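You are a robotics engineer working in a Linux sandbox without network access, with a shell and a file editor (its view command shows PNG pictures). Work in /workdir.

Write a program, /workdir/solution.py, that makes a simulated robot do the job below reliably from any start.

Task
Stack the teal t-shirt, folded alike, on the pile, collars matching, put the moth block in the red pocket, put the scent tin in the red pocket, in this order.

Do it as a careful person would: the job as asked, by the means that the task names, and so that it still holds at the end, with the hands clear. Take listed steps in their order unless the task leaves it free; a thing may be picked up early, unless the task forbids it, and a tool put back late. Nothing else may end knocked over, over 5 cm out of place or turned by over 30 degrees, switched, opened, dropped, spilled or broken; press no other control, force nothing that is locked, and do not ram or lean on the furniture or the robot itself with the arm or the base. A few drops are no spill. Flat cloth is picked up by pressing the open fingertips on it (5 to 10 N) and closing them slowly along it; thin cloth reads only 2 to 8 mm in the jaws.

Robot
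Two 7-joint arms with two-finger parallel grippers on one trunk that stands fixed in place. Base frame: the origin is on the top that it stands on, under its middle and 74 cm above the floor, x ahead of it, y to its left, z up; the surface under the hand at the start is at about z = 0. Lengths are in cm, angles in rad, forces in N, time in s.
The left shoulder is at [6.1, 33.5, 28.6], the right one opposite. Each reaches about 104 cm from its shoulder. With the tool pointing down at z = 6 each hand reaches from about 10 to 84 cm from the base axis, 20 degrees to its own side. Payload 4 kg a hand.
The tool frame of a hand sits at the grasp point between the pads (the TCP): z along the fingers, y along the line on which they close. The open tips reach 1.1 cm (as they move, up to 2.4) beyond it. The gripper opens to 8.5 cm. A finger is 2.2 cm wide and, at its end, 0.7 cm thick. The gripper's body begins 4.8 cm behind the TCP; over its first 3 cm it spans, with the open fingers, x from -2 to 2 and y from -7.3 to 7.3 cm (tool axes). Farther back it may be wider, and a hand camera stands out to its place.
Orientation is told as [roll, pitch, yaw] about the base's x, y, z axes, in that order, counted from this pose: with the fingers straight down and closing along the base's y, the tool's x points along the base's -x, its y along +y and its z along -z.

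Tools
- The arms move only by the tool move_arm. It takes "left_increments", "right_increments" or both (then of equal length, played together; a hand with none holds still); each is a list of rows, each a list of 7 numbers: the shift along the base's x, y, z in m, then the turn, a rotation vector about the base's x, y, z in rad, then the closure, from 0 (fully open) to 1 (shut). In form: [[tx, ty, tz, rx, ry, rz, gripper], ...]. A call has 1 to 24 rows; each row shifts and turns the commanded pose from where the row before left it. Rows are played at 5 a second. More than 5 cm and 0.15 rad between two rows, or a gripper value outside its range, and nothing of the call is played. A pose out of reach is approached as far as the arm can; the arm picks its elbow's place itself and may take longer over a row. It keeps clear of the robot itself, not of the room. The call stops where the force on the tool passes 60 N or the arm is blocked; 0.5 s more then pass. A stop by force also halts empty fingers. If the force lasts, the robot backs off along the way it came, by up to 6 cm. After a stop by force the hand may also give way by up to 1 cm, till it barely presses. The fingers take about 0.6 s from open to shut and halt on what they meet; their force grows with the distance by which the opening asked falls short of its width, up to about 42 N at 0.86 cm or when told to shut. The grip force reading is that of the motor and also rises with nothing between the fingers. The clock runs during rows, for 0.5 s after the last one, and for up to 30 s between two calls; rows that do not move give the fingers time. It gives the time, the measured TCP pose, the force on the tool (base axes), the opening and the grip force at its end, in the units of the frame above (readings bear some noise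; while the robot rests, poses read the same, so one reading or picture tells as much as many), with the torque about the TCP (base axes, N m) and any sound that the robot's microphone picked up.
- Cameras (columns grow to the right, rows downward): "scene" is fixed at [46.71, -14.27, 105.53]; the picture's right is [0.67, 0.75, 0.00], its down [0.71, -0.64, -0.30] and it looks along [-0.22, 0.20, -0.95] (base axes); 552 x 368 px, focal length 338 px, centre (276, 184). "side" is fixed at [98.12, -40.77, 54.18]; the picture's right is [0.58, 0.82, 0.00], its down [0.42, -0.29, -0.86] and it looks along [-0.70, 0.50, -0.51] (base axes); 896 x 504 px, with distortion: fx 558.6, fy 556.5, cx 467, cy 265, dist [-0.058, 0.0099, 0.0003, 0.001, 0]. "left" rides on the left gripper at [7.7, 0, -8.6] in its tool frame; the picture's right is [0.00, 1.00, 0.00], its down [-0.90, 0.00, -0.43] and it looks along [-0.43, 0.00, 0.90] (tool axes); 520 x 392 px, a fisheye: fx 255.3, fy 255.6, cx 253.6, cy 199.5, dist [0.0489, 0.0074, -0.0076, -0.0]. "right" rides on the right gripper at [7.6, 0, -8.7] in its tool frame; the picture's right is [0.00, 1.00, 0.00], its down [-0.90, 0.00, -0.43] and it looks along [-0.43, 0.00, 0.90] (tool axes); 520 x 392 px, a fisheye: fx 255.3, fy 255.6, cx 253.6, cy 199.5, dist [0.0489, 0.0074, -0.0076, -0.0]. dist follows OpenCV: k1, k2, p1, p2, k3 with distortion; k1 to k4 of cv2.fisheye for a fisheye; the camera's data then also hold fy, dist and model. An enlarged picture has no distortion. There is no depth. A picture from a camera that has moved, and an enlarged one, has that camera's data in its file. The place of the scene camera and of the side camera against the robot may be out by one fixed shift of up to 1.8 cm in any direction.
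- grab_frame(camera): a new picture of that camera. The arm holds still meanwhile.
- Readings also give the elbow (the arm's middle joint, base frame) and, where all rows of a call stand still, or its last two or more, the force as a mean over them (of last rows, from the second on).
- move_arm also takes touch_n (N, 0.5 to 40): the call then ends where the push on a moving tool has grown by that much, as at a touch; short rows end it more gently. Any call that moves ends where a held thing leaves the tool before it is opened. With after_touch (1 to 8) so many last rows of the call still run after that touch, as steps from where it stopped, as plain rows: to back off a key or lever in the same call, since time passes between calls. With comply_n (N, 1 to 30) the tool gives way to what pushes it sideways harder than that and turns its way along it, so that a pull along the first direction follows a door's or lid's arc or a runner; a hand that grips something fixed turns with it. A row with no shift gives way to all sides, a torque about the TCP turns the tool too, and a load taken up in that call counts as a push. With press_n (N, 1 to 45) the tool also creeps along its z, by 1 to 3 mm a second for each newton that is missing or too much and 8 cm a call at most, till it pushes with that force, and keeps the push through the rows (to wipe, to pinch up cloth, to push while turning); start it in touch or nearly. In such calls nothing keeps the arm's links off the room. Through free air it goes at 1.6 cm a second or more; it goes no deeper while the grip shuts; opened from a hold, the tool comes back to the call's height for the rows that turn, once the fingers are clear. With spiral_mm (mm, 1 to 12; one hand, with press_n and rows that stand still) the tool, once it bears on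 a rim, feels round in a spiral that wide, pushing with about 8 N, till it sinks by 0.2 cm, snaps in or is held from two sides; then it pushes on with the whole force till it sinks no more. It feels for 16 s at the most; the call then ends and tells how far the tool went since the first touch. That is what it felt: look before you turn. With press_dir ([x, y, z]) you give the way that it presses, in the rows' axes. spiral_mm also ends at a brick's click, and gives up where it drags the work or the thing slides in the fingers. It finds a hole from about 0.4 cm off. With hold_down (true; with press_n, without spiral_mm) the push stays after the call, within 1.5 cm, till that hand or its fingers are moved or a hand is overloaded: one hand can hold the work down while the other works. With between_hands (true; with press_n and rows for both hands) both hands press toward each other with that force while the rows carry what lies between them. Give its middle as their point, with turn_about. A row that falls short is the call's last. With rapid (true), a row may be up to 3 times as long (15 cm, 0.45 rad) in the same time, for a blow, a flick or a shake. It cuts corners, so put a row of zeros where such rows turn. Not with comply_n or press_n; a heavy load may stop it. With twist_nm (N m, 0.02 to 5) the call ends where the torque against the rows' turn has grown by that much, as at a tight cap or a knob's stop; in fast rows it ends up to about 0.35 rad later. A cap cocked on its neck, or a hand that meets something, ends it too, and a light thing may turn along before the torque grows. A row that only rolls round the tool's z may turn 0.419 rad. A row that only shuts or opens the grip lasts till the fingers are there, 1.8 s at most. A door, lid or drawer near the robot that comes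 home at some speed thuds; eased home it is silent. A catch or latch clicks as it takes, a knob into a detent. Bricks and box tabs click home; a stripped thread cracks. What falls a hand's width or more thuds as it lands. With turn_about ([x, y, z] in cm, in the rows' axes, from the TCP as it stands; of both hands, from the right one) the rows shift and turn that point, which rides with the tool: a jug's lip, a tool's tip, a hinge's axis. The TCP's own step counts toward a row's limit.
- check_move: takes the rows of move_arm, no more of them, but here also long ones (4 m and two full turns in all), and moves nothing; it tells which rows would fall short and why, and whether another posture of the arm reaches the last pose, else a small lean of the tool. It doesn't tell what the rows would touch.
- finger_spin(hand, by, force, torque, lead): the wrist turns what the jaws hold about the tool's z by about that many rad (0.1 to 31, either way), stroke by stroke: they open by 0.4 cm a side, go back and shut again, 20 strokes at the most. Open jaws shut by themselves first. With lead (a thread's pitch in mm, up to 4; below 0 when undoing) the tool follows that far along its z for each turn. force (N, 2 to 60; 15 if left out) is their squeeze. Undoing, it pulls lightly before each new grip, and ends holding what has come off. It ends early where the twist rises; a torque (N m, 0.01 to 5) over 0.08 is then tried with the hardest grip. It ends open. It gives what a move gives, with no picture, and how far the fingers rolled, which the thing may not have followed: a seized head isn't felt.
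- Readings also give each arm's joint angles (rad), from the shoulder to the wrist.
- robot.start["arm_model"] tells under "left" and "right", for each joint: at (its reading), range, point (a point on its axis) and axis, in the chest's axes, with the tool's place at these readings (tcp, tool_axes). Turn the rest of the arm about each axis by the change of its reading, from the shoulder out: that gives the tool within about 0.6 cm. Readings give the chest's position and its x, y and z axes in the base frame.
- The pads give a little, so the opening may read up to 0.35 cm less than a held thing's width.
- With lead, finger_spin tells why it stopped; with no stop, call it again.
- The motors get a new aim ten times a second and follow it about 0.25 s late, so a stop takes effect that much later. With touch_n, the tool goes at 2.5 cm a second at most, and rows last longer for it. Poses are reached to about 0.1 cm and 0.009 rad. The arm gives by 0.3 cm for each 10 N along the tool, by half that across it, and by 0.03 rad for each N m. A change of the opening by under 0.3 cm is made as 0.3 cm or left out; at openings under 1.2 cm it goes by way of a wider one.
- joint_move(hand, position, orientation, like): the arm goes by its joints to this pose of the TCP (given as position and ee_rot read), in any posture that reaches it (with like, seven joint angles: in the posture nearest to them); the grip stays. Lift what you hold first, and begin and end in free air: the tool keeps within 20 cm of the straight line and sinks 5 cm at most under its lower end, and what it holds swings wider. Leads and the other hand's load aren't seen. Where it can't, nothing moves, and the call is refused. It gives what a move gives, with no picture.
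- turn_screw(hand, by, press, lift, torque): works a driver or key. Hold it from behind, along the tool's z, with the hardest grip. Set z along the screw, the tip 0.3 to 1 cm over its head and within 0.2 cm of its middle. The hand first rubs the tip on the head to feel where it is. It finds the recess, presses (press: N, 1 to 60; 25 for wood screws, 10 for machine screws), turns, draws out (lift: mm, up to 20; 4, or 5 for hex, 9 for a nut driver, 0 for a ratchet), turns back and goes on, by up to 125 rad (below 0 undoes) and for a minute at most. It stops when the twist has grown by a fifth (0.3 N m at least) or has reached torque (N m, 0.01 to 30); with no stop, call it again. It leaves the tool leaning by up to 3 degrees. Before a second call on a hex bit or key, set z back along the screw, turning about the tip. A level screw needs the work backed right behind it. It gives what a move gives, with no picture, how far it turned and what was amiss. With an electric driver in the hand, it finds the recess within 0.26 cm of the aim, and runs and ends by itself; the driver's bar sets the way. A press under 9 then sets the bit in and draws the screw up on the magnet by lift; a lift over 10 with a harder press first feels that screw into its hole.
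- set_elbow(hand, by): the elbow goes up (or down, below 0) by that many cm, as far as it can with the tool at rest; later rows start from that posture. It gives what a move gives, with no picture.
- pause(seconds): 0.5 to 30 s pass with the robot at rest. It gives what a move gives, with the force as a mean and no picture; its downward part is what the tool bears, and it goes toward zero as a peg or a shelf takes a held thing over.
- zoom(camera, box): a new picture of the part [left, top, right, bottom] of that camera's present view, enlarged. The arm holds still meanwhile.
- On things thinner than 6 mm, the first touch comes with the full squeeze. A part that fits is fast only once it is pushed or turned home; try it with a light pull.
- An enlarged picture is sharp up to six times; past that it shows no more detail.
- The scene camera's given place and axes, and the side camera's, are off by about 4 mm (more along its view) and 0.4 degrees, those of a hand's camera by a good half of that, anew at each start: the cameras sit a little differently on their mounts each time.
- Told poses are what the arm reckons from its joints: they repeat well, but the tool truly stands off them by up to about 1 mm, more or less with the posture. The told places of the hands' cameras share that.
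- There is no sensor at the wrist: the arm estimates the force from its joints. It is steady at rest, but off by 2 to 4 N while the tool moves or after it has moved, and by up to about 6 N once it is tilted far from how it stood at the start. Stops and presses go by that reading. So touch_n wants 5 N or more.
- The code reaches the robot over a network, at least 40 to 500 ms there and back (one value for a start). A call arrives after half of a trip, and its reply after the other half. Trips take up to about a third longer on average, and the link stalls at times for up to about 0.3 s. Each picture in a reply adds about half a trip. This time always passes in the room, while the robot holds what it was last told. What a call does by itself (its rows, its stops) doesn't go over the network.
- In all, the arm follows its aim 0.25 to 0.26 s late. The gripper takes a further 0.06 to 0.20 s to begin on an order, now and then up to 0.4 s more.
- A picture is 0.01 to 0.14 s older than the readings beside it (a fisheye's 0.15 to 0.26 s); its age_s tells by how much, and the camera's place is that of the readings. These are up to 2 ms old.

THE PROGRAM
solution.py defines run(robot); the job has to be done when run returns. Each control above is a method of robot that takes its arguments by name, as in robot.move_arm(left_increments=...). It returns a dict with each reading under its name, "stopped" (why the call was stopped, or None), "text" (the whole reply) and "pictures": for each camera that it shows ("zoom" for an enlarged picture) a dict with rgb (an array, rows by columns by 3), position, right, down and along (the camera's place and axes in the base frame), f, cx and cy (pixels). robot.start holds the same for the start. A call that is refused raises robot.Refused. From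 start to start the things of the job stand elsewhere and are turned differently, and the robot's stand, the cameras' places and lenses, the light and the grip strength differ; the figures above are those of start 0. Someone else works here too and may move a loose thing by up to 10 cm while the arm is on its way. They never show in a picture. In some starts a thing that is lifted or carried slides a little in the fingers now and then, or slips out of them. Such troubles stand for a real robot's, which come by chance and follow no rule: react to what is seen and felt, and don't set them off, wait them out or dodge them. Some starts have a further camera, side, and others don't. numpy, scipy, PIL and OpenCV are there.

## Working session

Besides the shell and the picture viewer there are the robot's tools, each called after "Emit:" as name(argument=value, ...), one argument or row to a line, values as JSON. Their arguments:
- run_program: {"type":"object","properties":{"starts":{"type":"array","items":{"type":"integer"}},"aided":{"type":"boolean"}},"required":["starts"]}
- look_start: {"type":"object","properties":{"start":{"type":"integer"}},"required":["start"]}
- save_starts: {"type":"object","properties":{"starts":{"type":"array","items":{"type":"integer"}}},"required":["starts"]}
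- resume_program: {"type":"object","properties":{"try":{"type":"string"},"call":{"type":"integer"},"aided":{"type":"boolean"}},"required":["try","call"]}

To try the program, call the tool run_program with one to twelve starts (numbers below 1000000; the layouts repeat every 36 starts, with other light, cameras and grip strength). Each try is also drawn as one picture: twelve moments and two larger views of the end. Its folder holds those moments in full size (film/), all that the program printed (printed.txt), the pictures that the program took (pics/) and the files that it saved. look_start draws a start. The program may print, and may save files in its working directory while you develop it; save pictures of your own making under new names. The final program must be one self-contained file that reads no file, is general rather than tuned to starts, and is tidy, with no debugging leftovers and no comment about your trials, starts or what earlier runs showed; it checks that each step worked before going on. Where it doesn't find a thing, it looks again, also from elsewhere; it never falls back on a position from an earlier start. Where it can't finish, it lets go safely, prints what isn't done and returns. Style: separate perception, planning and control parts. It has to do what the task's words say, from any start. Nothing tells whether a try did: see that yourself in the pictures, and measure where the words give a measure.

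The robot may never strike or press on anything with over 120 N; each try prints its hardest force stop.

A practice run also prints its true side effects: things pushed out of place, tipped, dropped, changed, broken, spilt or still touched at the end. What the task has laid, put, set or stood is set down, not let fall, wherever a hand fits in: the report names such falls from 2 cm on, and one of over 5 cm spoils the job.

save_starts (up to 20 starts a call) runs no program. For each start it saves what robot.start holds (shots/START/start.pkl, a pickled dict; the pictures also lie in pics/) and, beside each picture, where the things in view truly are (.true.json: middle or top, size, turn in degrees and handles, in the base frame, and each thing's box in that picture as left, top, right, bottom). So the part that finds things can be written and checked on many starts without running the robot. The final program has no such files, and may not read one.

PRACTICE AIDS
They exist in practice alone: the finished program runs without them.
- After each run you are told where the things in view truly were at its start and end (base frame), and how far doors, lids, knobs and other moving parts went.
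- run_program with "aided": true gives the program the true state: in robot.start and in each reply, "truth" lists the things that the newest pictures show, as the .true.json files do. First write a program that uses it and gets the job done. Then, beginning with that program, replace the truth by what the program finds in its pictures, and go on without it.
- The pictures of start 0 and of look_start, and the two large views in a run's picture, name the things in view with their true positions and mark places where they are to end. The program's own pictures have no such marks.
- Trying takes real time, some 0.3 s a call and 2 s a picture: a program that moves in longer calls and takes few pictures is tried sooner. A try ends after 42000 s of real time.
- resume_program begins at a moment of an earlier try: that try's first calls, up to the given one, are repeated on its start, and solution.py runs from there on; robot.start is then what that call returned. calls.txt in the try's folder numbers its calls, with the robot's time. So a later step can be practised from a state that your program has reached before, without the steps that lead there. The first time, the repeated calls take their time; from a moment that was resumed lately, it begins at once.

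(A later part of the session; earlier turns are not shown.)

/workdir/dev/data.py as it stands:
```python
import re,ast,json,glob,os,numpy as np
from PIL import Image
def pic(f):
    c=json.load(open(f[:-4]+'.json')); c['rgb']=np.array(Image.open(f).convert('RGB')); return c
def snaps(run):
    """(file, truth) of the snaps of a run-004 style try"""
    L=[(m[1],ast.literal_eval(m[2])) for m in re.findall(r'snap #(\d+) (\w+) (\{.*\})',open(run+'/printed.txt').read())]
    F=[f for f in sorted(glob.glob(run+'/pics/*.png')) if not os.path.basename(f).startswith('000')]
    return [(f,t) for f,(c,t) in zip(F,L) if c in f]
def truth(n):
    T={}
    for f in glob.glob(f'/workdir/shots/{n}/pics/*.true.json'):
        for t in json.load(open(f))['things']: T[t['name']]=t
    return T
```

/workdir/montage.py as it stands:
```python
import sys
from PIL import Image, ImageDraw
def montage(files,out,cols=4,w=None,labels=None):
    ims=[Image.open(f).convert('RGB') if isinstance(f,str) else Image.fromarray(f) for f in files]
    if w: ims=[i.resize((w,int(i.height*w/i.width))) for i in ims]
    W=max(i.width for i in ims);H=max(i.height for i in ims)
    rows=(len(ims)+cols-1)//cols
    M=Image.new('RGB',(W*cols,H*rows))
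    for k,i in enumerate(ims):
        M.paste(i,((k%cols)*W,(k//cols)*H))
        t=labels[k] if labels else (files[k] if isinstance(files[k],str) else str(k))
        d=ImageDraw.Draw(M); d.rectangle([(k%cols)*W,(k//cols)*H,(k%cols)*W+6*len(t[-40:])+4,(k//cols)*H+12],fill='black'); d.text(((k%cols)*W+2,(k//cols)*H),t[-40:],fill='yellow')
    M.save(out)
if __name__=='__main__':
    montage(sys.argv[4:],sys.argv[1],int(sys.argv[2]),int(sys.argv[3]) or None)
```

View /workdir/shots/16/pics/000_scene.png

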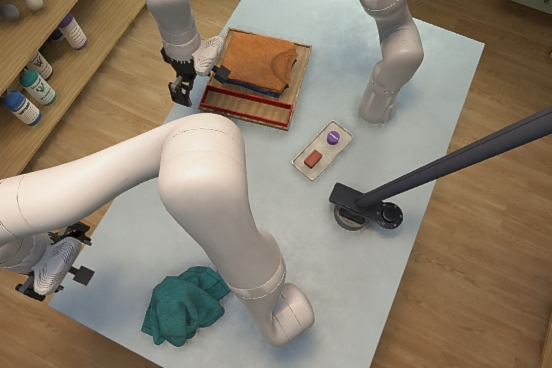

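```bash
cd /workdir; python3 - <<'EOF'
import sys; sys.path[:0]=['/workdir','/workdir/dev']
import data, numpy as np
for n in range(20):
    T=data.truth(n)
    f=lambda k:(np.round(T[k].get('centre',T[k].get('top'))[:2]).tolist(), round(T[k].get('yaw',0))) if k in T else None
    print(n,'pocket',f('red pocket'),'block',f('moth block'),'tin',f('scent tin'),'shirt',f('teal t-shirt'))
print(list(T))
EOF
```

```text
0 pocket ([52.0, -9.0], 91) block ([26.0, -17.0], -180) tin ([26.0, -8.0], -180) shirt ([44.0, 46.0], 0)
1 pocket ([55.0, -18.0], 76) block ([27.0, -30.0], -80) tin ([18.0, -31.0], -80) shirt ([51.0, 39.0], 0)
2 pocket ([54.0, -10.0], 81) block ([19.0, -26.0], 145) tin ([24.0, -19.0], 145) shirt ([43.0, 53.0], 0)
3 pocket ([56.0, -23.0], 89) block ([21.0, -38.0], 15) tin ([24.0, -47.0], 15) shirt ([47.0, 31.0], 0)
4 pocket ([55.0, -30.0], 81) block ([26.0, -59.0], 179) tin ([26.0, -50.0], 179) shirt ([53.0, 29.0], 0)
5 pocket ([52.0, -24.0], 91) block ([32.0, -35.0], -173) tin ([31.0, -26.0], -173) shirt ([52.0, 42.0], 0)
6 pocket ([54.0, -21.0], 85) block ([26.0, -43.0], 179) tin ([26.0, -34.0], 179) shirt ([41.0, 29.0], 0)
7 pocket ([49.0, -23.0], 97) block ([17.0, -19.0], 79) tin ([26.0, -20.0], 79) shirt ([43.0, 37.0], 0)
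8 pocket ([51.0, -37.0], 93) block ([20.0, -35.0], 22) tin ([24.0, -44.0], 22) shirt ([44.0, 27.0], 0)
9 pocket ([40.0, -18.0], 95) block ([8.0, -13.0], 70) tin ([16.0, -16.0], 70) shirt ([36.0, 39.0], 0)
10 pocket ([48.0, -13.0], 96) block ([18.0, -14.0], 125) tin ([25.0, -9.0], 125) shirt ([49.0, 50.0], 0)
11 pocket ([52.0, -30.0], 92) block ([24.0, -25.0], -39) tin ([19.0, -32.0], -39) shirt ([48.0, 28.0], 0)
12 pocket ([51.0, -26.0], 93) block ([20.0, -38.0], 130) tin ([27.0, -32.0], 130) shirt ([39.0, 41.0], 0)
13 pocket ([44.0, -28.0], 110) block ([21.0, -30.0], 1) tin ([22.0, -39.0], 1) shirt ([49.0, 42.0], 0)
14 pocket ([44.0, -20.0], 82) block ([16.0, -19.0], -102) tin ([8.0, -17.0], -102) shirt ([34.0, 39.0], 0)
15 pocket ([55.0, -22.0], 84) block ([23.0, -27.0], -11) tin ([21.0, -36.0], -11) shirt ([52.0, 31.0], 0)
16 pocket ([41.0, -17.0], 100) block ([16.0, -10.0], -17) tin ([13.0, -18.0], -17) shirt ([30.0, 41.0], 0)
17 pocket ([50.0, -8.0], 77) block ([23.0, -12.0], -2) tin ([23.0, -21.0], -2) shirt ([38.0, 45.0], 0)
18 pocket ([48.0, -33.0], 109) block ([26.0, -35.0], -6) tin ([25.0, -44.0], -6) shirt ([52.0, 32.0], 0)
19 pocket ([48.0, -8.0], 92) block ([17.0, -13.0], 105) tin ([25.0, -10.0], 105) shirt ([50.0, 52.0], 0)
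['teal t-shirt', 'moth block', 'red pocket', 'scent tin', 'long dish', 'linen tray', 'folded orange t-shirt', 'folded blue t-shirt']
```

```bash
cd /workdir; cp -r src tmp/src_008
```

```text
(no output)
```

Emit:
run_program(
  starts=[0,1,3,5,7,9,10,11,13,16,17,18],
  aided=true,
)

```text
start 0: the program ran to its end; ended at 345 s after 159 calls; force stops 0; side effects: none; picture: runs/008_start0/film.png
truly, at the start (base frame, cm): teal t-shirt middle [43.9, 45.5, 3.2], its own corners (two of the hem, then the upper outer ends) [[45.9, 53.2, 0.1], [44.4, 46.1, 0.1], [32.9, 43.9, 0.1], [52.9, 48.4, 0.1]], the middle of its top edge [39.1, 38.3, 0.5], 20% lying open; moth block middle [25.6, -16.8, 1.5], turned -180.0 degrees; red pocket top [51.9, -8.9, 0.6], turned 91.0 degrees; scent tin middle [25.6, -7.8, 1.6], turned -180.0 degrees; long dish middle [25.6, -12.3, 0.6], turned -180.0 degrees; linen tray middle [52.1, -20.4, 1.6], turned 91.0 degrees; folded orange t-shirt middle [52.2, -24.1, 3.7], turned 92.0 degrees; folded blue t-shirt middle [51.9, -23.7, 1.6], turned 90.0 degrees
truly, at the end (base frame, cm): teal t-shirt middle [52.5, -23.7, 5.8], its own corners (two of the hem, then the upper outer ends) [[43.0, -28.3, 5.7], [42.7, -21.7, 5.7], [50.0, -19.9, 6.2], [51.4, -23.8, 6.2]], the middle of its top edge [41.5, -23.4, 5.4], 28% lying open; moth block middle [54.9, -8.5, 1.7], turned -88.0 degrees; red pocket top [51.9, -8.9, 0.6], turned 91.0 degrees; scent tin middle [45.9, -8.5, 1.8], turned -142.0 degrees; folded orange t-shirt middle [52.2, -24.1, 3.7], turned 92.0 degrees; linen tray middle [52.1, -20.4, 1.6], turned 91.0 degrees; folded blue t-shirt middle [51.9, -23.7, 1.6], turned 90.0 degrees; long dish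 middle [25.6, -12.3, 0.6], turned -180.0 degrees
Done.

start 1: the program ran to its end; ended at 344 s after 159 calls; force stops 0; side effects: none; picture: runs/008_start1/film.png
truly, at the start (base frame, cm): teal t-shirt middle [50.7, 38.8, 3.2], its own corners (two of the hem, then the upper outer ends) [[47.5, 46.0, 0.1], [50.8, 39.5, 0.1], [43.1, 30.7, 0.1], [56.0, 46.6, 0.1]], the middle of its top edge [51.4, 30.1, 0.5], 21% lying open; moth block middle [26.9, -29.7, 1.5], turned -80.0 degrees; red pocket top [54.7, -17.9, 0.6], turned 76.0 degrees; scent tin middle [18.1, -31.2, 1.6], turned -80.0 degrees; folded orange t-shirt middle [50.9, -32.7, 3.7], turned 76.0 degrees; linen tray middle [51.8, -29.0, 1.6], turned 76.0 degrees; folded blue t-shirt middle [51.0, -31.8, 1.6], turned 75.0 degrees; long dish middle [22.5, -30.5, 0.6], turned -80.0 degrees
truly, at the end (base frame, cm): teal t-shirt middle [50.4, -32.5, 5.9], its own corners (two of the hem, then the upper outer ends) [[40.3, -33.9, 6.1], [41.1, -26.7, 5.7], [50.4, -26.8, 6.3], [48.2, -41.3, 5.6]], the middle of its top edge [39.9, -29.4, 5.5], 28% lying open; moth block middle [57.4, -18.4, 1.7], turned -103.0 degrees; red pocket top [54.7, -17.9, 0.6], turned 76.0 degrees; scent tin middle [48.6, -16.0, 1.8], turned -16.0 degrees; folded orange t-shirt middle [50.9, -32.7, 3.7], turned 76.0 degrees; linen tray middle [51.8, -29.0, 1.6], turned 76.0 degrees; folded blue t-shirt middle [51.0, -31.8, 1.6], turned 75.0 degrees; long dish middle [22.5, -30.5, 0.6], turned -80.0 degrees
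Done.

start 3: the program ran to its end; ended at 335 s after 159 calls; force stops 0; side effects: none; picture: runs/008_start3/film.png
truly, at the start (base frame, cm): teal t-shirt middle [47.1, 30.6, 3.2], its own corners (two of the hem, then the upper outer ends) [[44.8, 38.3, 0.1], [47.3, 31.4, 0.1], [38.6, 23.6, 0.1], [53.3, 37.8, 0.1]], the middle of its top edge [46.8, 22.0, 0.5], 21% lying open; moth block middle [21.4, -38.2, 1.5], turned 15.0 degrees; red pocket top [55.6, -22.8, 0.6], turned 89.0 degrees; scent tin middle [23.7, -46.9, 1.6], turned 15.0 degrees; long dish middle [22.6, -42.6, 0.6], turned 15.0 degrees
truly, at the end (base frame, cm): teal t-shirt middle [54.9, -37.0, 5.6], its own corners (two of the hem, then the upper outer ends) [[44.6, -43.2, 5.8], [45.0, -27.2, 2.1], [48.6, -32.2, 5.3], [52.3, -41.6, 6.1]], the middle of its top edge [45.0, -35.6, 5.5], 33% lying open; moth block middle [58.5, -22.2, 1.7], turned 88.0 degrees; red pocket top [55.6, -22.8, 0.6], turned 89.0 degrees; scent tin middle [49.4, -22.2, 1.8], turned 142.0 degrees; folded orange t-shirt middle [55.4, -38.1, 3.7], turned 89.0 degrees; linen tray middle [55.4, -34.3, 1.6], turned 89.0 degrees; folded blue t-shirt middle [55.2, -37.5, 1.6], turned 88.0 degrees; long dish middle [22.6, -42.6, 0.6], turned 15.0 degrees
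Done.

start 5: the program ran to its end; ended at 303 s after 143 calls; force stops 0; side effects: none; picture: runs/008_start5/film.png
truly, at the start (base frame, cm): teal t-shirt middle [52.2, 41.8, 3.2], its own corners (two of the hem, then the upper outer ends) [[50.1, 49.5, 0.1], [52.4, 42.5, 0.1], [43.4, 35.0, 0.1], [58.6, 48.7, 0.1]], the middle of its top edge [51.6, 33.1, 0.5], 20% lying open; moth block middle [31.8, -34.8, 1.5], turned -173.0 degrees; red pocket top [52.4, -23.8, 0.6], turned 91.0 degrees; scent tin middle [30.6, -25.9, 1.6], turned -173.0 degrees; long dish middle [31.2, -30.3, 0.6], turned -173.0 degrees; linen tray middle [52.7, -35.3, 1.6], turned 91.0 degrees; folded orange t-shirt middle [52.8, -39.1, 3.7], turned 92.0 degrees; folded blue t-shirt middle [52.5, -38.7, 1.6], turned 91.0 degrees
truly, at the end (base frame, cm): teal t-shirt middle [50.7, -39.0, 6.0], its own corners (two of the hem, then the upper outer ends) [[39.6, -42.3, 4.6], [40.0, -36.2, 4.8], [49.8, -32.9, 6.5], [50.7, -44.1, 5.7]], the middle of its top edge [40.6, -39.4, 5.3], 27% lying open; moth block middle [55.3, -24.1, 1.7], turned -89.0 degrees; red pocket top [52.4, -23.8, 0.6], turned 91.0 degrees; scent tin middle [46.3, -24.0, 1.8], turned -99.0 degrees; folded orange t-shirt middle [52.8, -39.1, 3.7], turned 92.0 degrees; linen tray middle [52.7, -35.3, 1.6], turned 91.0 degrees; folded blue t-shirt middle [52.5, -38.7, 1.6], turned 91.0 degrees; long dish middle [31.2, -30.3, 0.6], turned -173.0 degrees
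Done.

start 7: the program ran to its end; ended at 327 s after 142 calls; force stops 0; side effects: none; picture: runs/008_start7/film.png
truly, at the start (base frame, cm): teal t-shirt middle [43.1, 36.7, 3.2], its own corners (two of the hem, then the upper outer ends) [[42.7, 44.6, 0.1], [43.5, 37.4, 0.1], [33.2, 31.8, 0.1], [50.9, 42.2, 0.1]], the middle of its top edge [40.8, 28.3, 0.5], 21% lying open; moth block middle [16.7, -18.7, 1.5], turned 79.0 degrees; red pocket top [49.2, -22.7, 0.6], turned 97.0 degrees; scent tin middle [25.6, -20.4, 1.6], turned 79.0 degrees; folded orange t-shirt middle [51.2, -37.9, 3.7], turned 98.0 degrees; linen tray middle [50.7, -34.1, 1.6], turned 97.0 degrees; folded blue t-shirt middle [50.7, -37.9, 1.6], turned 96.0 degrees; long dish middle [21.2, -19.6, 0.6], turned 79.0 degrees
truly, at the end (base frame, cm): teal t-shirt middle [51.5, -37.1, 6.0], its own corners (two of the hem, then the upper outer ends) [[44.1, -41.0, 5.3], [43.6, -33.5, 5.7], [50.5, -27.6, 5.1], [49.7, -43.4, 6.1]], the middle of its top edge [39.7, -37.8, 4.9], 29% lying open; moth block middle [52.2, -22.5, 1.7], turned 97.0 degrees; red pocket top [49.2, -22.7, 0.6], turned 97.0 degrees; scent tin middle [43.2, -23.3, 1.8], turned 143.0 degrees; folded orange t-shirt middle [51.2, -37.9, 3.7], turned 98.0 degrees; linen tray middle [50.7, -34.1, 1.6], turned 97.0 degrees; folded blue t-shirt middle [50.7, -37.9, 1.6], turned 96.0 degrees; long dish middle [21.2, -19.6, 0.6], turned 79.0 degrees
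Done.

start 9: the program ran to its end; ended at 348 s after 156 calls; force stops 0; side effects: none; picture: runs/008_start9/film.png
truly, at the start (base frame, cm): teal t-shirt middle [35.9, 39.0, 3.2], its own corners (two of the hem, then the upper outer ends) [[36.4, 46.9, 0.1], [36.3, 39.6, 0.1], [25.5, 35.3, 0.1], [44.2, 43.5, 0.1]], the middle of its top edge [32.6, 31.0, 0.5], 21% lying open; moth block middle [7.5, -12.6, 1.5], turned 70.0 degrees; red pocket top [40.3, -18.4, 0.6], turned 95.0 degrees; scent tin middle [15.9, -15.7, 1.6], turned 70.0 degrees; linen tray middle [41.3, -29.8, 1.6], turned 95.0 degrees; folded orange t-shirt middle [41.7, -33.6, 3.7], turned 96.0 degrees; folded blue t-shirt middle [41.3, -33.5, 1.6], turned 95.0 degrees
truly, at the end (base frame, cm): teal t-shirt middle [41.8, -33.4, 5.9], its own corners (two of the hem, then the upper outer ends) [[32.6, -37.1, 5.6], [32.8, -32.4, 5.7], [41.6, -26.3, 5.8], [39.8, -34.4, 5.3]], the middle of its top edge [30.8, -33.8, 4.9], 28% lying open; moth block middle [43.4, -18.3, 1.7], turned 95.0 degrees; red pocket top [40.3, -18.4, 0.6], turned 95.0 degrees; scent tin middle [34.4, -19.1, 1.8], turned 105.0 degrees; folded orange t-shirt middle [41.7, -33.6, 3.7], turned 96.0 degrees; linen tray middle [41.3, -29.8, 1.6], turned 95.0 degrees; folded blue t-shirt middle [41.3, -33.5, 1.6], turned 95.0 degrees; long dish middle [11.7, -14.2, 0.6], turned 70.0 degrees
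Done.

start 10: the program ran to its end; ended at 303 s after 143 calls; force stops 0; side effects: none; picture: runs/008_start10/film.png
truly, at the start (base frame, cm): teal t-shirt middle [48.8, 49.9, 3.2], its own corners (two of the hem, then the upper outer ends) [[50.9, 57.6, 0.1], [49.3, 50.4, 0.1], [37.8, 48.4, 0.1], [57.8, 52.6, 0.1]], the middle of its top edge [43.9, 42.7, 0.5], 21% lying open; moth block middle [17.5, -14.0, 1.5], turned 125.0 degrees; red pocket top [48.3, -12.7, 0.6], turned 96.0 degrees; scent tin middle [24.9, -8.9, 1.6], turned 125.0 degrees; long dish middle [21.2, -11.4, 0.6], turned 125.0 degrees; linen tray middle [49.5, -24.1, 1.6], turned 96.0 degrees; folded orange t-shirt middle [49.9, -27.9, 3.7], turned 96.0 degrees
truly, at the end (base frame, cm): teal t-shirt middle [47.7, -27.3, 5.9], its own corners (two of the hem, then the upper outer ends) [[38.0, -31.0, 5.2], [36.7, -22.3, 4.1], [44.1, -22.8, 5.6], [45.1, -31.5, 5.6]], the middle of its top edge [38.0, -27.6, 5.2], 27% lying open; moth block middle [51.5, -12.9, 1.7], turned 96.0 degrees; red pocket top [48.3, -12.7, 0.6], turned 96.0 degrees; scent tin middle [42.5, -13.6, 1.8], turned 168.0 degrees; folded orange t-shirt middle [49.9, -27.9, 3.7], turned 96.0 degrees; linen tray middle [49.5, -24.1, 1.6], turned 96.0 degrees; folded blue t-shirt middle [49.4, -27.8, 1.6], turned 95.0 degrees; long dish middle [21.2, -11.4, 0.6], turned 125.0 degrees
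Done.

start 11: the program ran to its end; ended at 365 s after 160 calls; force stops 0; side effects: duck tee is still touched; picture: runs/008_start11/film.png
truly, at the start (base frame, cm): teal t-shirt middle [48.3, 28.5, 3.2], its own corners (two of the hem, then the upper outer ends) [[47.3, 36.4, 0.1], [48.6, 29.2, 0.1], [38.9, 22.8, 0.1], [55.6, 34.6, 0.1]], the middle of its top edge [46.8, 20.0, 0.5], 20% lying open; moth block middle [24.3, -25.2, 1.5], turned -39.0 degrees; red pocket top [52.2, -30.2, 0.6], turned 92.0 degrees; scent tin middle [18.6, -32.2, 1.6], turned -39.0 degrees; folded orange t-shirt middle [52.7, -45.4, 3.7], turned 92.0 degrees; linen tray middle [52.6, -41.7, 1.6], turned 92.0 degrees; folded blue t-shirt middle [52.3, -45.1, 1.6], turned 91.0 degrees; long dish middle [21.4, -28.7, 0.6], turned -39.0 degrees
truly, at the end (base frame, cm): teal t-shirt middle [46.0, 16.5, 1.6], its own corners (two of the hem, then the upper outer ends) [[30.4, 0.5, 1.0], [61.6, 3.3, 0.2], [64.9, 20.9, 3.0], [26.7, 20.7, 3.1]], the middle of its top edge [48.3, 16.7, 1.0], 51% lying open; moth block middle [24.3, -25.2, 1.5], turned -39.0 degrees; red pocket top [52.2, -30.2, 0.6], turned 92.0 degrees; scent tin middle [18.6, -32.2, 1.6], turned -39.0 degrees; boat leaflet middle [44.2, 22.6, -22.2], turned 90.0 degrees; tin lid middle [43.8, -8.2, -23.5], turned 90.0 degrees
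Trying again: a move was stopped: stopped in row 16 (right hand): the held thing left the tool; the commanded pose is now the measured one.
~~~~~~~~^^^^^^^^^^^^^^^^^^^^^^^^^^^^^^^^^^^^^^^^^^^^^^^^^^^^^^^^^^^^^^^^^^^^^^^^^^^^^
  File "solution.py", line 883, in follow
    self.reading = self.robot.move_arm(
                   ~~~~~~~~~~~~~~~~~~~^
        **{f'{hand}_increments': rows[hand][first:first + 24] for hand in rows}, **options)
        ^^^^^^^^^^^^^^^^^^^^^^^^^^^^^^^^^^^^^^^^^^^^^^^^^^^^^^^^^^^^^^^^^^^^^^^^^^^^^^^^^^^
  File "solution.py", line 1374, in call
    if t - s.t0 > TUNE.get('cap', 5200): raise RuntimeError('time cap')
                                         ^^^^^^^^^^^^^^^^^^^^^^^^^^^^^^
RuntimeError: time cap

start 13: the program ran to its end; ended at 384 s after 156 calls; force stops 0; side effects: none; picture: runs/008_start13/film.png
truly, at the start (base frame, cm): teal t-shirt middle [49.3, 42.5, 3.2], its own corners (two of the hem, then the upper outer ends) [[50.9, 50.3, 0.1], [49.8, 43.1, 0.1], [38.5, 40.2, 0.1], [58.1, 45.9, 0.1]], the middle of its top edge [45.0, 34.9, 0.5], 21% lying open; moth block middle [21.3, -30.2, 1.5], turned 1.0 degrees; red pocket top [44.1, -27.8, 0.6], turned 110.0 degrees; scent tin middle [21.5, -39.2, 1.6], turned 1.0 degrees; linen tray middle [48.1, -38.6, 1.6], turned 110.0 degrees; folded orange t-shirt middle [49.5, -42.1, 3.7], turned 111.0 degrees; folded blue t-shirt middle [49.1, -41.7, 1.6], turned 110.0 degrees; long dish middle [21.4, -34.7, 0.6], turned 1.0 degrees
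truly, at the end (base frame, cm): teal t-shirt middle [48.3, -40.9, 5.3], its own corners (two of the hem, then the upper outer ends) [[42.1, -51.9, 5.8], [35.9, -35.2, 0.9], [40.0, -32.1, 2.7], [53.7, -49.9, 6.2]], the middle of its top edge [39.2, -44.4, 5.5], 35% lying open; moth block middle [47.2, -27.0, 1.7], turned 110.0 degrees; red pocket top [44.1, -27.8, 0.6], turned 110.0 degrees; scent tin middle [38.3, -29.5, 2.2], turned 129.0 degrees; folded orange t-shirt middle [49.5, -42.1, 3.7], turned 111.0 degrees; linen tray middle [48.1, -38.6, 1.6], turned 110.0 degrees; folded blue t-shirt middle [49.1, -41.7, 1.6], turned 110.0 degrees; long dish middle [21.4, -34.7, 0.6], turned 1.0 degrees
Done.

start 16: the program ran to its end; ended at 345 s after 156 calls; force stops 0; side effects: none; picture: runs/008_start16/film.png
truly, at the start (base frame, cm): teal t-shirt middle [29.7, 40.8, 3.2], its own corners (two of the hem, then the upper outer ends) [[26.5, 48.1, 0.1], [29.8, 41.6, 0.1], [22.1, 32.8, 0.1], [35.0, 48.7, 0.1]], the middle of its top edge [30.4, 32.2, 0.5], 21% lying open; moth block middle [16.0, -9.7, 1.5], turned -17.0 degrees; red pocket top [40.9, -16.8, 0.6], turned 100.0 degrees; scent tin middle [13.4, -18.3, 1.6], turned -17.0 degrees; linen tray middle [42.9, -28.1, 1.6], turned 100.0 degrees; folded orange t-shirt middle [43.6, -31.8, 3.7], turned 101.0 degrees; folded blue t-shirt middle [43.2, -31.9, 1.6], turned 100.0 degrees; long dish middle [14.7, -14.0, 0.6], turned -17.0 degrees
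truly, at the end (base frame, cm): teal t-shirt middle [43.2, -31.7, 5.9], its own corners (two of the hem, then the upper outer ends) [[34.2, -39.4, 5.5], [32.9, -31.9, 5.8], [41.2, -27.8, 5.7], [44.4, -38.3, 5.9]], the middle of its top edge [32.5, -32.0, 6.0], 29% lying open; moth block middle [43.7, -16.4, 1.7], turned 100.0 degrees; red pocket top [40.9, -16.8, 0.6], turned 100.0 degrees; scent tin middle [34.8, -18.2, 1.8], turned 19.0 degrees; folded orange t-shirt middle [43.7, -31.8, 3.7], turned 101.0 degrees; linen tray middle [42.9, -28.1, 1.6], turned 100.0 degrees; folded blue t-shirt middle [43.2, -31.9, 1.6], turned 100.0 degrees; long dish middle [14.7, -14.1, 0.6], turned -17.0 degrees
Done.

start 17: the program ran to its end; ended at 352 s after 144 calls; force stops 0; side effects: none; picture: runs/008_start17/film.png
truly, at the start (base frame, cm): teal t-shirt middle [38.5, 45.4, 3.2], its own corners (two of the hem, then the upper outer ends) [[36.7, 53.1, 0.1], [38.7, 46.1, 0.1], [29.6, 38.8, 0.1], [45.1, 52.1, 0.1]], the middle of its top edge [37.7, 36.7, 0.5], 21% lying open; moth block middle [23.3, -11.9, 1.5], turned -2.0 degrees; red pocket top [49.7, -8.5, 0.6], turned 77.0 degrees; scent tin middle [23.0, -20.9, 1.6], turned -2.0 degrees; folded orange t-shirt middle [46.2, -23.4, 3.7], turned 77.0 degrees; linen tray middle [47.0, -19.7, 1.6], turned 77.0 degrees; folded blue t-shirt middle [46.2, -22.5, 1.6], turned 76.0 degrees; long dish middle [23.2, -16.4, 0.6], turned -2.0 degrees
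truly, at the end (base frame, cm): teal t-shirt middle [44.8, -20.9, 5.9], its own corners (two of the hem, then the upper outer ends) [[35.3, -17.5, 5.8], [34.3, -13.6, 3.9], [45.6, -17.1, 5.8], [40.8, -26.9, 6.4]], the middle of its top edge [36.3, -19.0, 6.0], 27% lying open; moth block middle [52.6, -9.2, 1.7], turned 77.0 degrees; red pocket top [49.7, -8.5, 0.6], turned 77.0 degrees; scent tin middle [43.9, -7.2, 1.8], turned 39.0 degrees; folded orange t-shirt middle [46.2, -23.4, 3.7], turned 77.0 degrees; linen tray middle [47.0, -19.7, 1.6], turned 77.0 degrees; folded blue t-shirt middle [46.2, -22.5, 1.6], turned 76.0 degrees; long dish middle [23.2, -16.4, 0.6], turned -2.0 degrees
Done.

start 18: the program ran to its end; ended at 401 s after 180 calls; force stops 0; side effects: duck tee is still touched; picture: runs/008_start18/film.png
truly, at the start (base frame, cm): teal t-shirt middle [51.6, 32.0, 3.2], its own corners (two of the hem, then the upper outer ends) [[54.3, 39.4, 0.1], [52.2, 32.5, 0.1], [40.6, 31.3, 0.1], [60.9, 34.0, 0.1]], the middle of its top edge [46.2, 25.2, 0.5], 21% lying open; moth block middle [25.5, -34.7, 1.5], turned -6.0 degrees; red pocket top [47.6, -33.4, 0.6], turned 109.0 degrees; scent tin middle [24.6, -43.6, 1.6], turned -6.0 degrees; linen tray middle [51.3, -44.3, 1.6], turned 109.0 degrees; folded orange t-shirt middle [52.5, -47.8, 3.7], turned 109.0 degrees; folded blue t-shirt middle [52.1, -47.6, 1.6], turned 108.0 degrees; long dish middle [25.1, -39.1, 0.6], turned -6.0 degrees
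truly, at the end (base frame, cm): teal t-shirt middle [48.5, 13.8, 0.8], its own corners (two of the hem, then the upper outer ends) [[26.4, 4.9, 0.2], [28.3, 22.5, 0.8], [60.0, 11.5, 2.2], [55.5, 0.7, 0.1]], the middle of its top edge [67.8, 14.6, 0.2], 64% lying open; moth block middle [25.5, -34.7, 1.5], turned -6.0 degrees; red pocket top [47.6, -33.4, 0.6], turned 109.0 degrees; scent tin middle [24.6, -43.6, 1.6], turned -6.0 degrees; tin lid middle [43.8, -8.2, -23.5], turned 90.0 degrees; marking chalk middle [50.3, -4.7, -22.9], turned 90.0 degrees; button tin middle [43.8, -17.2, -22.5], turned 90.0 degrees; brass thimble middle [50.3, -10.7, -23.0], turned 90.0 degrees; boat leaflet middle [44.2, 22.6, -22.2], turned 90.0 degrees; pin cushion middle [50.7, -17.2, -22.8], turned 90.0 degrees; tape case middle [43.8, -25.2, -23.1], turned 90.0 degrees; long dish middle [25.1, -39.1, 0.6], turned -6.0 degrees; beeswax cake middle [50.5, -25.2, -23.0], turned 90.0 degrees
Trying again: the right hand has lost the cloth.
ess_n=TUNE['press'])
    ~~~~~~~~~~~^^^^^^^^^^^^^^^^^^^^^^^^^^^^^^^^^^^^^^^^^^^^^^^^^
  File "solution.py", line 883, in follow
    self.reading = self.robot.move_arm(
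                   ~~~~~~~~~~~~~~~~~~~^
        **{f'{hand}_increments': rows[hand][first:first + 24] for hand in rows}, **options)
        ^^^^^^^^^^^^^^^^^^^^^^^^^^^^^^^^^^^^^^^^^^^^^^^^^^^^^^^^^^^^^^^^^^^^^^^^^^^^^^^^^^^
  File "solution.py", line 1374, in call
    if t - s.t0 > TUNE.get('cap', 5200): raise RuntimeError('time cap')
                                         ^^^^^^^^^^^^^^^^^^^^^^^^^^^^^^
RuntimeError: time cap
```

```bash
cd /workdir; cat dev/rep.py; python3 dev/rep.py 008 2>&1 | cut -c1-260 | head -90; ls runs/008_start0
```

```text
import sys,re,glob,ast,numpy as np
for d in sorted(glob.glob(f'/workdir/runs/{sys.argv[1]}_start*'),key=lambda d:int(d.split('start')[-1])):
    L=open(d+'/log.txt').read().split('\n'); out=d.split('_')[-1]; T=None; zs=''
    for l in L:
        if "'teal t-shirt': {" in l:
            try: T=ast.literal_eval(l[l.index("{'teal"):])['teal t-shirt']
            except Exception: pass
        if l.startswith('SHIRT') and T:
            w=re.search(r'width=np.float64\(([\d.]+)',l); zs+=f" {float(w[1]):.1f}/{T['top_z']}" if w else ' -'
        if l.startswith('MISFITS'):
            m=re.search(r'origin=array\(\[ *([-\d.]+) *, *([-\d.]+) *\]\), yaw=np.float64\(([-\d.e]+)',l); o=np.array([float(m[1]),float(m[2])]); y=float(m[3]); R=np.array([[np.cos(y),np.sin(y)],[-np.sin(y),np.cos(y)]])
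            loc=lambda p:((np.array(p)[...,:2]-o)@R.T).round(1).tolist()
            out+=f"{zs}\n    {l.split()[1]} top {T['top_z']} {l[l.rindex('(array')+7:].replace('np.float64','')} hem {loc(T['own_corners'][:2])} neck {loc(T['neck'])}"; zs=''
    print(out+zs, 'real', re.findall(r'\[(\d+)s\]',' '.join(L))[-1])
start0 - - 31.5/3.0 24.6/3.3 17.7/4.6 18.1/3.7
    stacked top 8.2 [-1. , -0.9,  0.2,  0.3]), 374, None) hem [[-9.5, -4.3], [-9.5, 2.2]] neck [-10.7, 0.7]
    patted top 7.8 [-1. , -0.7,  0.3,  0. ]), 377, None) hem [[-9.5, -4.4], [-9.6, 2.2]] neck [-10.9, 0.5] real 4274
start1 - - 31.7/3.2 24.7/3.5 17.4/5.4 18.2/3.8
    stacked top 8.2 [ 0.2, -1.5,  0.2, -0.2]), 361, None) hem [[-9.6, -3.9], [-10.7, 3.2]] neck [-11.4, 0.3]
    patted top 7.8 [ 0.2, -1.6,  0.4, -0.2]), 365, None) hem [[-9.8, -3.9], [-10.9, 3.2]] neck [-11.4, 0.3] real 4431
start3 - - 32.0/3.5 25.4/3.5 17.6/5.3 18.9/3.7
    stacked top 8.6 [-1.1, -1. ,  0.6,  4.3]), 414, 'its edges do not match those of the pile') hem [[-10.7, -5.7], [-10.6, 10.3]] neck [-10.4, 1.9]
    patted top 8.2 [-1.1, -0.9,  0.8,  4.3]), 422, 'its edges do not match those of the pile') hem [[-10.7, -5.7], [-10.7, 10.3]] neck [-10.5, 1.9] real 4138
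start5 - - 31.6/3.3 23.6/3.3 16.6/5.1
    stacked top 8.9 [ 0.3, -3.7, -0.6,  0.1]), 338, 'its edges do not match those of the pile') hem [[-13.3, -2.5], [-12.9, 3.6]] neck [-12.0, 0.5]
    patted top 7.9 [ 0.3, -3.4, -0.6,  0.1]), 344, 'its edges do not match those of the pile') hem [[-13.4, -2.3], [-12.9, 3.7]] neck [-12.3, 0.5] real 3998
start7 - - 31.7/3.8 24.3/3.8 16.5/5.8
    stacked top 9.0 [-0.8, -0.5, -0.9,  0.7]), 364, None) hem [[-7.7, -2.3], [-6.9, 5.3]] neck [-11.0, 1.7]
    patted top 8.1 [-0.4, -0.6, -0.7,  0.8]), 375, None) hem [[-7.6, -2.4], [-7.2, 5.1]] neck [-11.6, 1.3] real 3995
start9 - - 31.5/2.8 24.7/2.8 16.9/5.0 17.7/3.8
    stacked top 8.1 [-1. , -1.1,  0.5, -0.3]), 364, None) hem [[-9.9, -2.8], [-9.0, 2.0]] neck [-11.1, 0.7]
    patted top 7.9 [-0.8, -0.9,  0.5, -0.2]), 370, None) hem [[-9.9, -2.8], [-9.2, 1.9]] neck [-11.3, 0.7] real 4392
start10 - - 31.2/3.0 23.4/3.0 14.7/5.5
    stacked top 8.9 [ 0.7, -3.6, -1.1,  0.3]), 336, 'its edges do not match those of the pile') hem [[-12.6, -2.0], [-13.1, 6.6]] neck [-11.9, 1.4]
    patted top 8.1 [ 0.9, -3.2, -1. ,  0.4]), 342, 'its edges do not match those of the pile') hem [[-12.6, -2.0], [-13.1, 6.7]] neck [-12.3, 1.3] real 3855
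start11 - - 31.9/3.0 23.9/3.4 16.4/5.1 - - - real 5338
start13 - - 31.6/3.3 24.8/3.3 16.9/4.5 18.4/4.3
    stacked top 8.8 [-0.2, -1.2,  1.4,  5.9]), 432, 'its edges do not match those of the pile') hem [[-10.8, -6.9], [-10.8, 10.9]] neck [-10.6, -0.2]
    patted top 8.2 [-0.2, -1.4,  1.2,  5.8]), 432, 'its edges do not match those of the pile') hem [[-10.8, -6.9], [-10.8, 10.9]] neck [-10.7, -0.1] real 4837
start16 - - 31.3/3.0 24.2/3.0 17.1/4.6 18.8/3.8
    stacked top 8.5 [-1. , -1.8,  0.4,  0.7]), 354, None) hem [[-10.7, -6.0], [-10.7, 1.6]] neck [-10.9, 1.5]
    patted top 7.8 [-0.6, -1.9,  0.5,  0.7]), 364, None) hem [[-10.7, -6.0], [-10.7, 1.6]] neck [-11.1, 1.6] real 4418
start17 - - 31.5/2.8 23.8/2.9 16.6/4.1
    stacked top 9.1 [ 1.1, -3.5, -1. ,  1.6]), 331, 'its edges do not match those of the pile') hem [[-12.1, 2.8], [-14.1, 6.7]] neck [-10.3, 1.6]
    patted top 8.8 [ 1. , -3.3, -1.4,  1.6]), 332, 'its edges do not match those of the pile') hem [[-12.2, 3.1], [-14.1, 6.7]] neck [-10.9, 1.9] real 4254
start18 - - 31.1/2.9 24.1/3.0 16.5/4.6 - - - - - real 5209
calls.txt
film
film.png
hanging_side.png
laid_side.png
log.txt
packet_zoom.png
patted.png
patted_low_zoom.png
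patted_zoom.png
pics
printed.txt
shirt1.png
shirt2.png
shirt3.png
shirt4.png
shirt5.png
shirt6.png
solution.py
stacked.png
stacked_zoom.png
strip_zoom.png
turning_side.png
```

```bash
cd /workdir; python3 montage.py tmp/m.png 4 440 $(for s in 0 1 3 9 16 13 5 7 10 17; do echo runs/008_start$s/patted_zoom.png; done); python3 montage.py tmp/m1.png 4 440 $(for s in 0 1 3 9 16 13 11 18; do ls runs/008_start$s/packet_zoom.png; done)
```

```text
ls: cannot access 'runs/008_start11/packet_zoom.png': No such file or directory
ls: cannot access 'runs/008_start18/packet_zoom.png': No such file or directory
```

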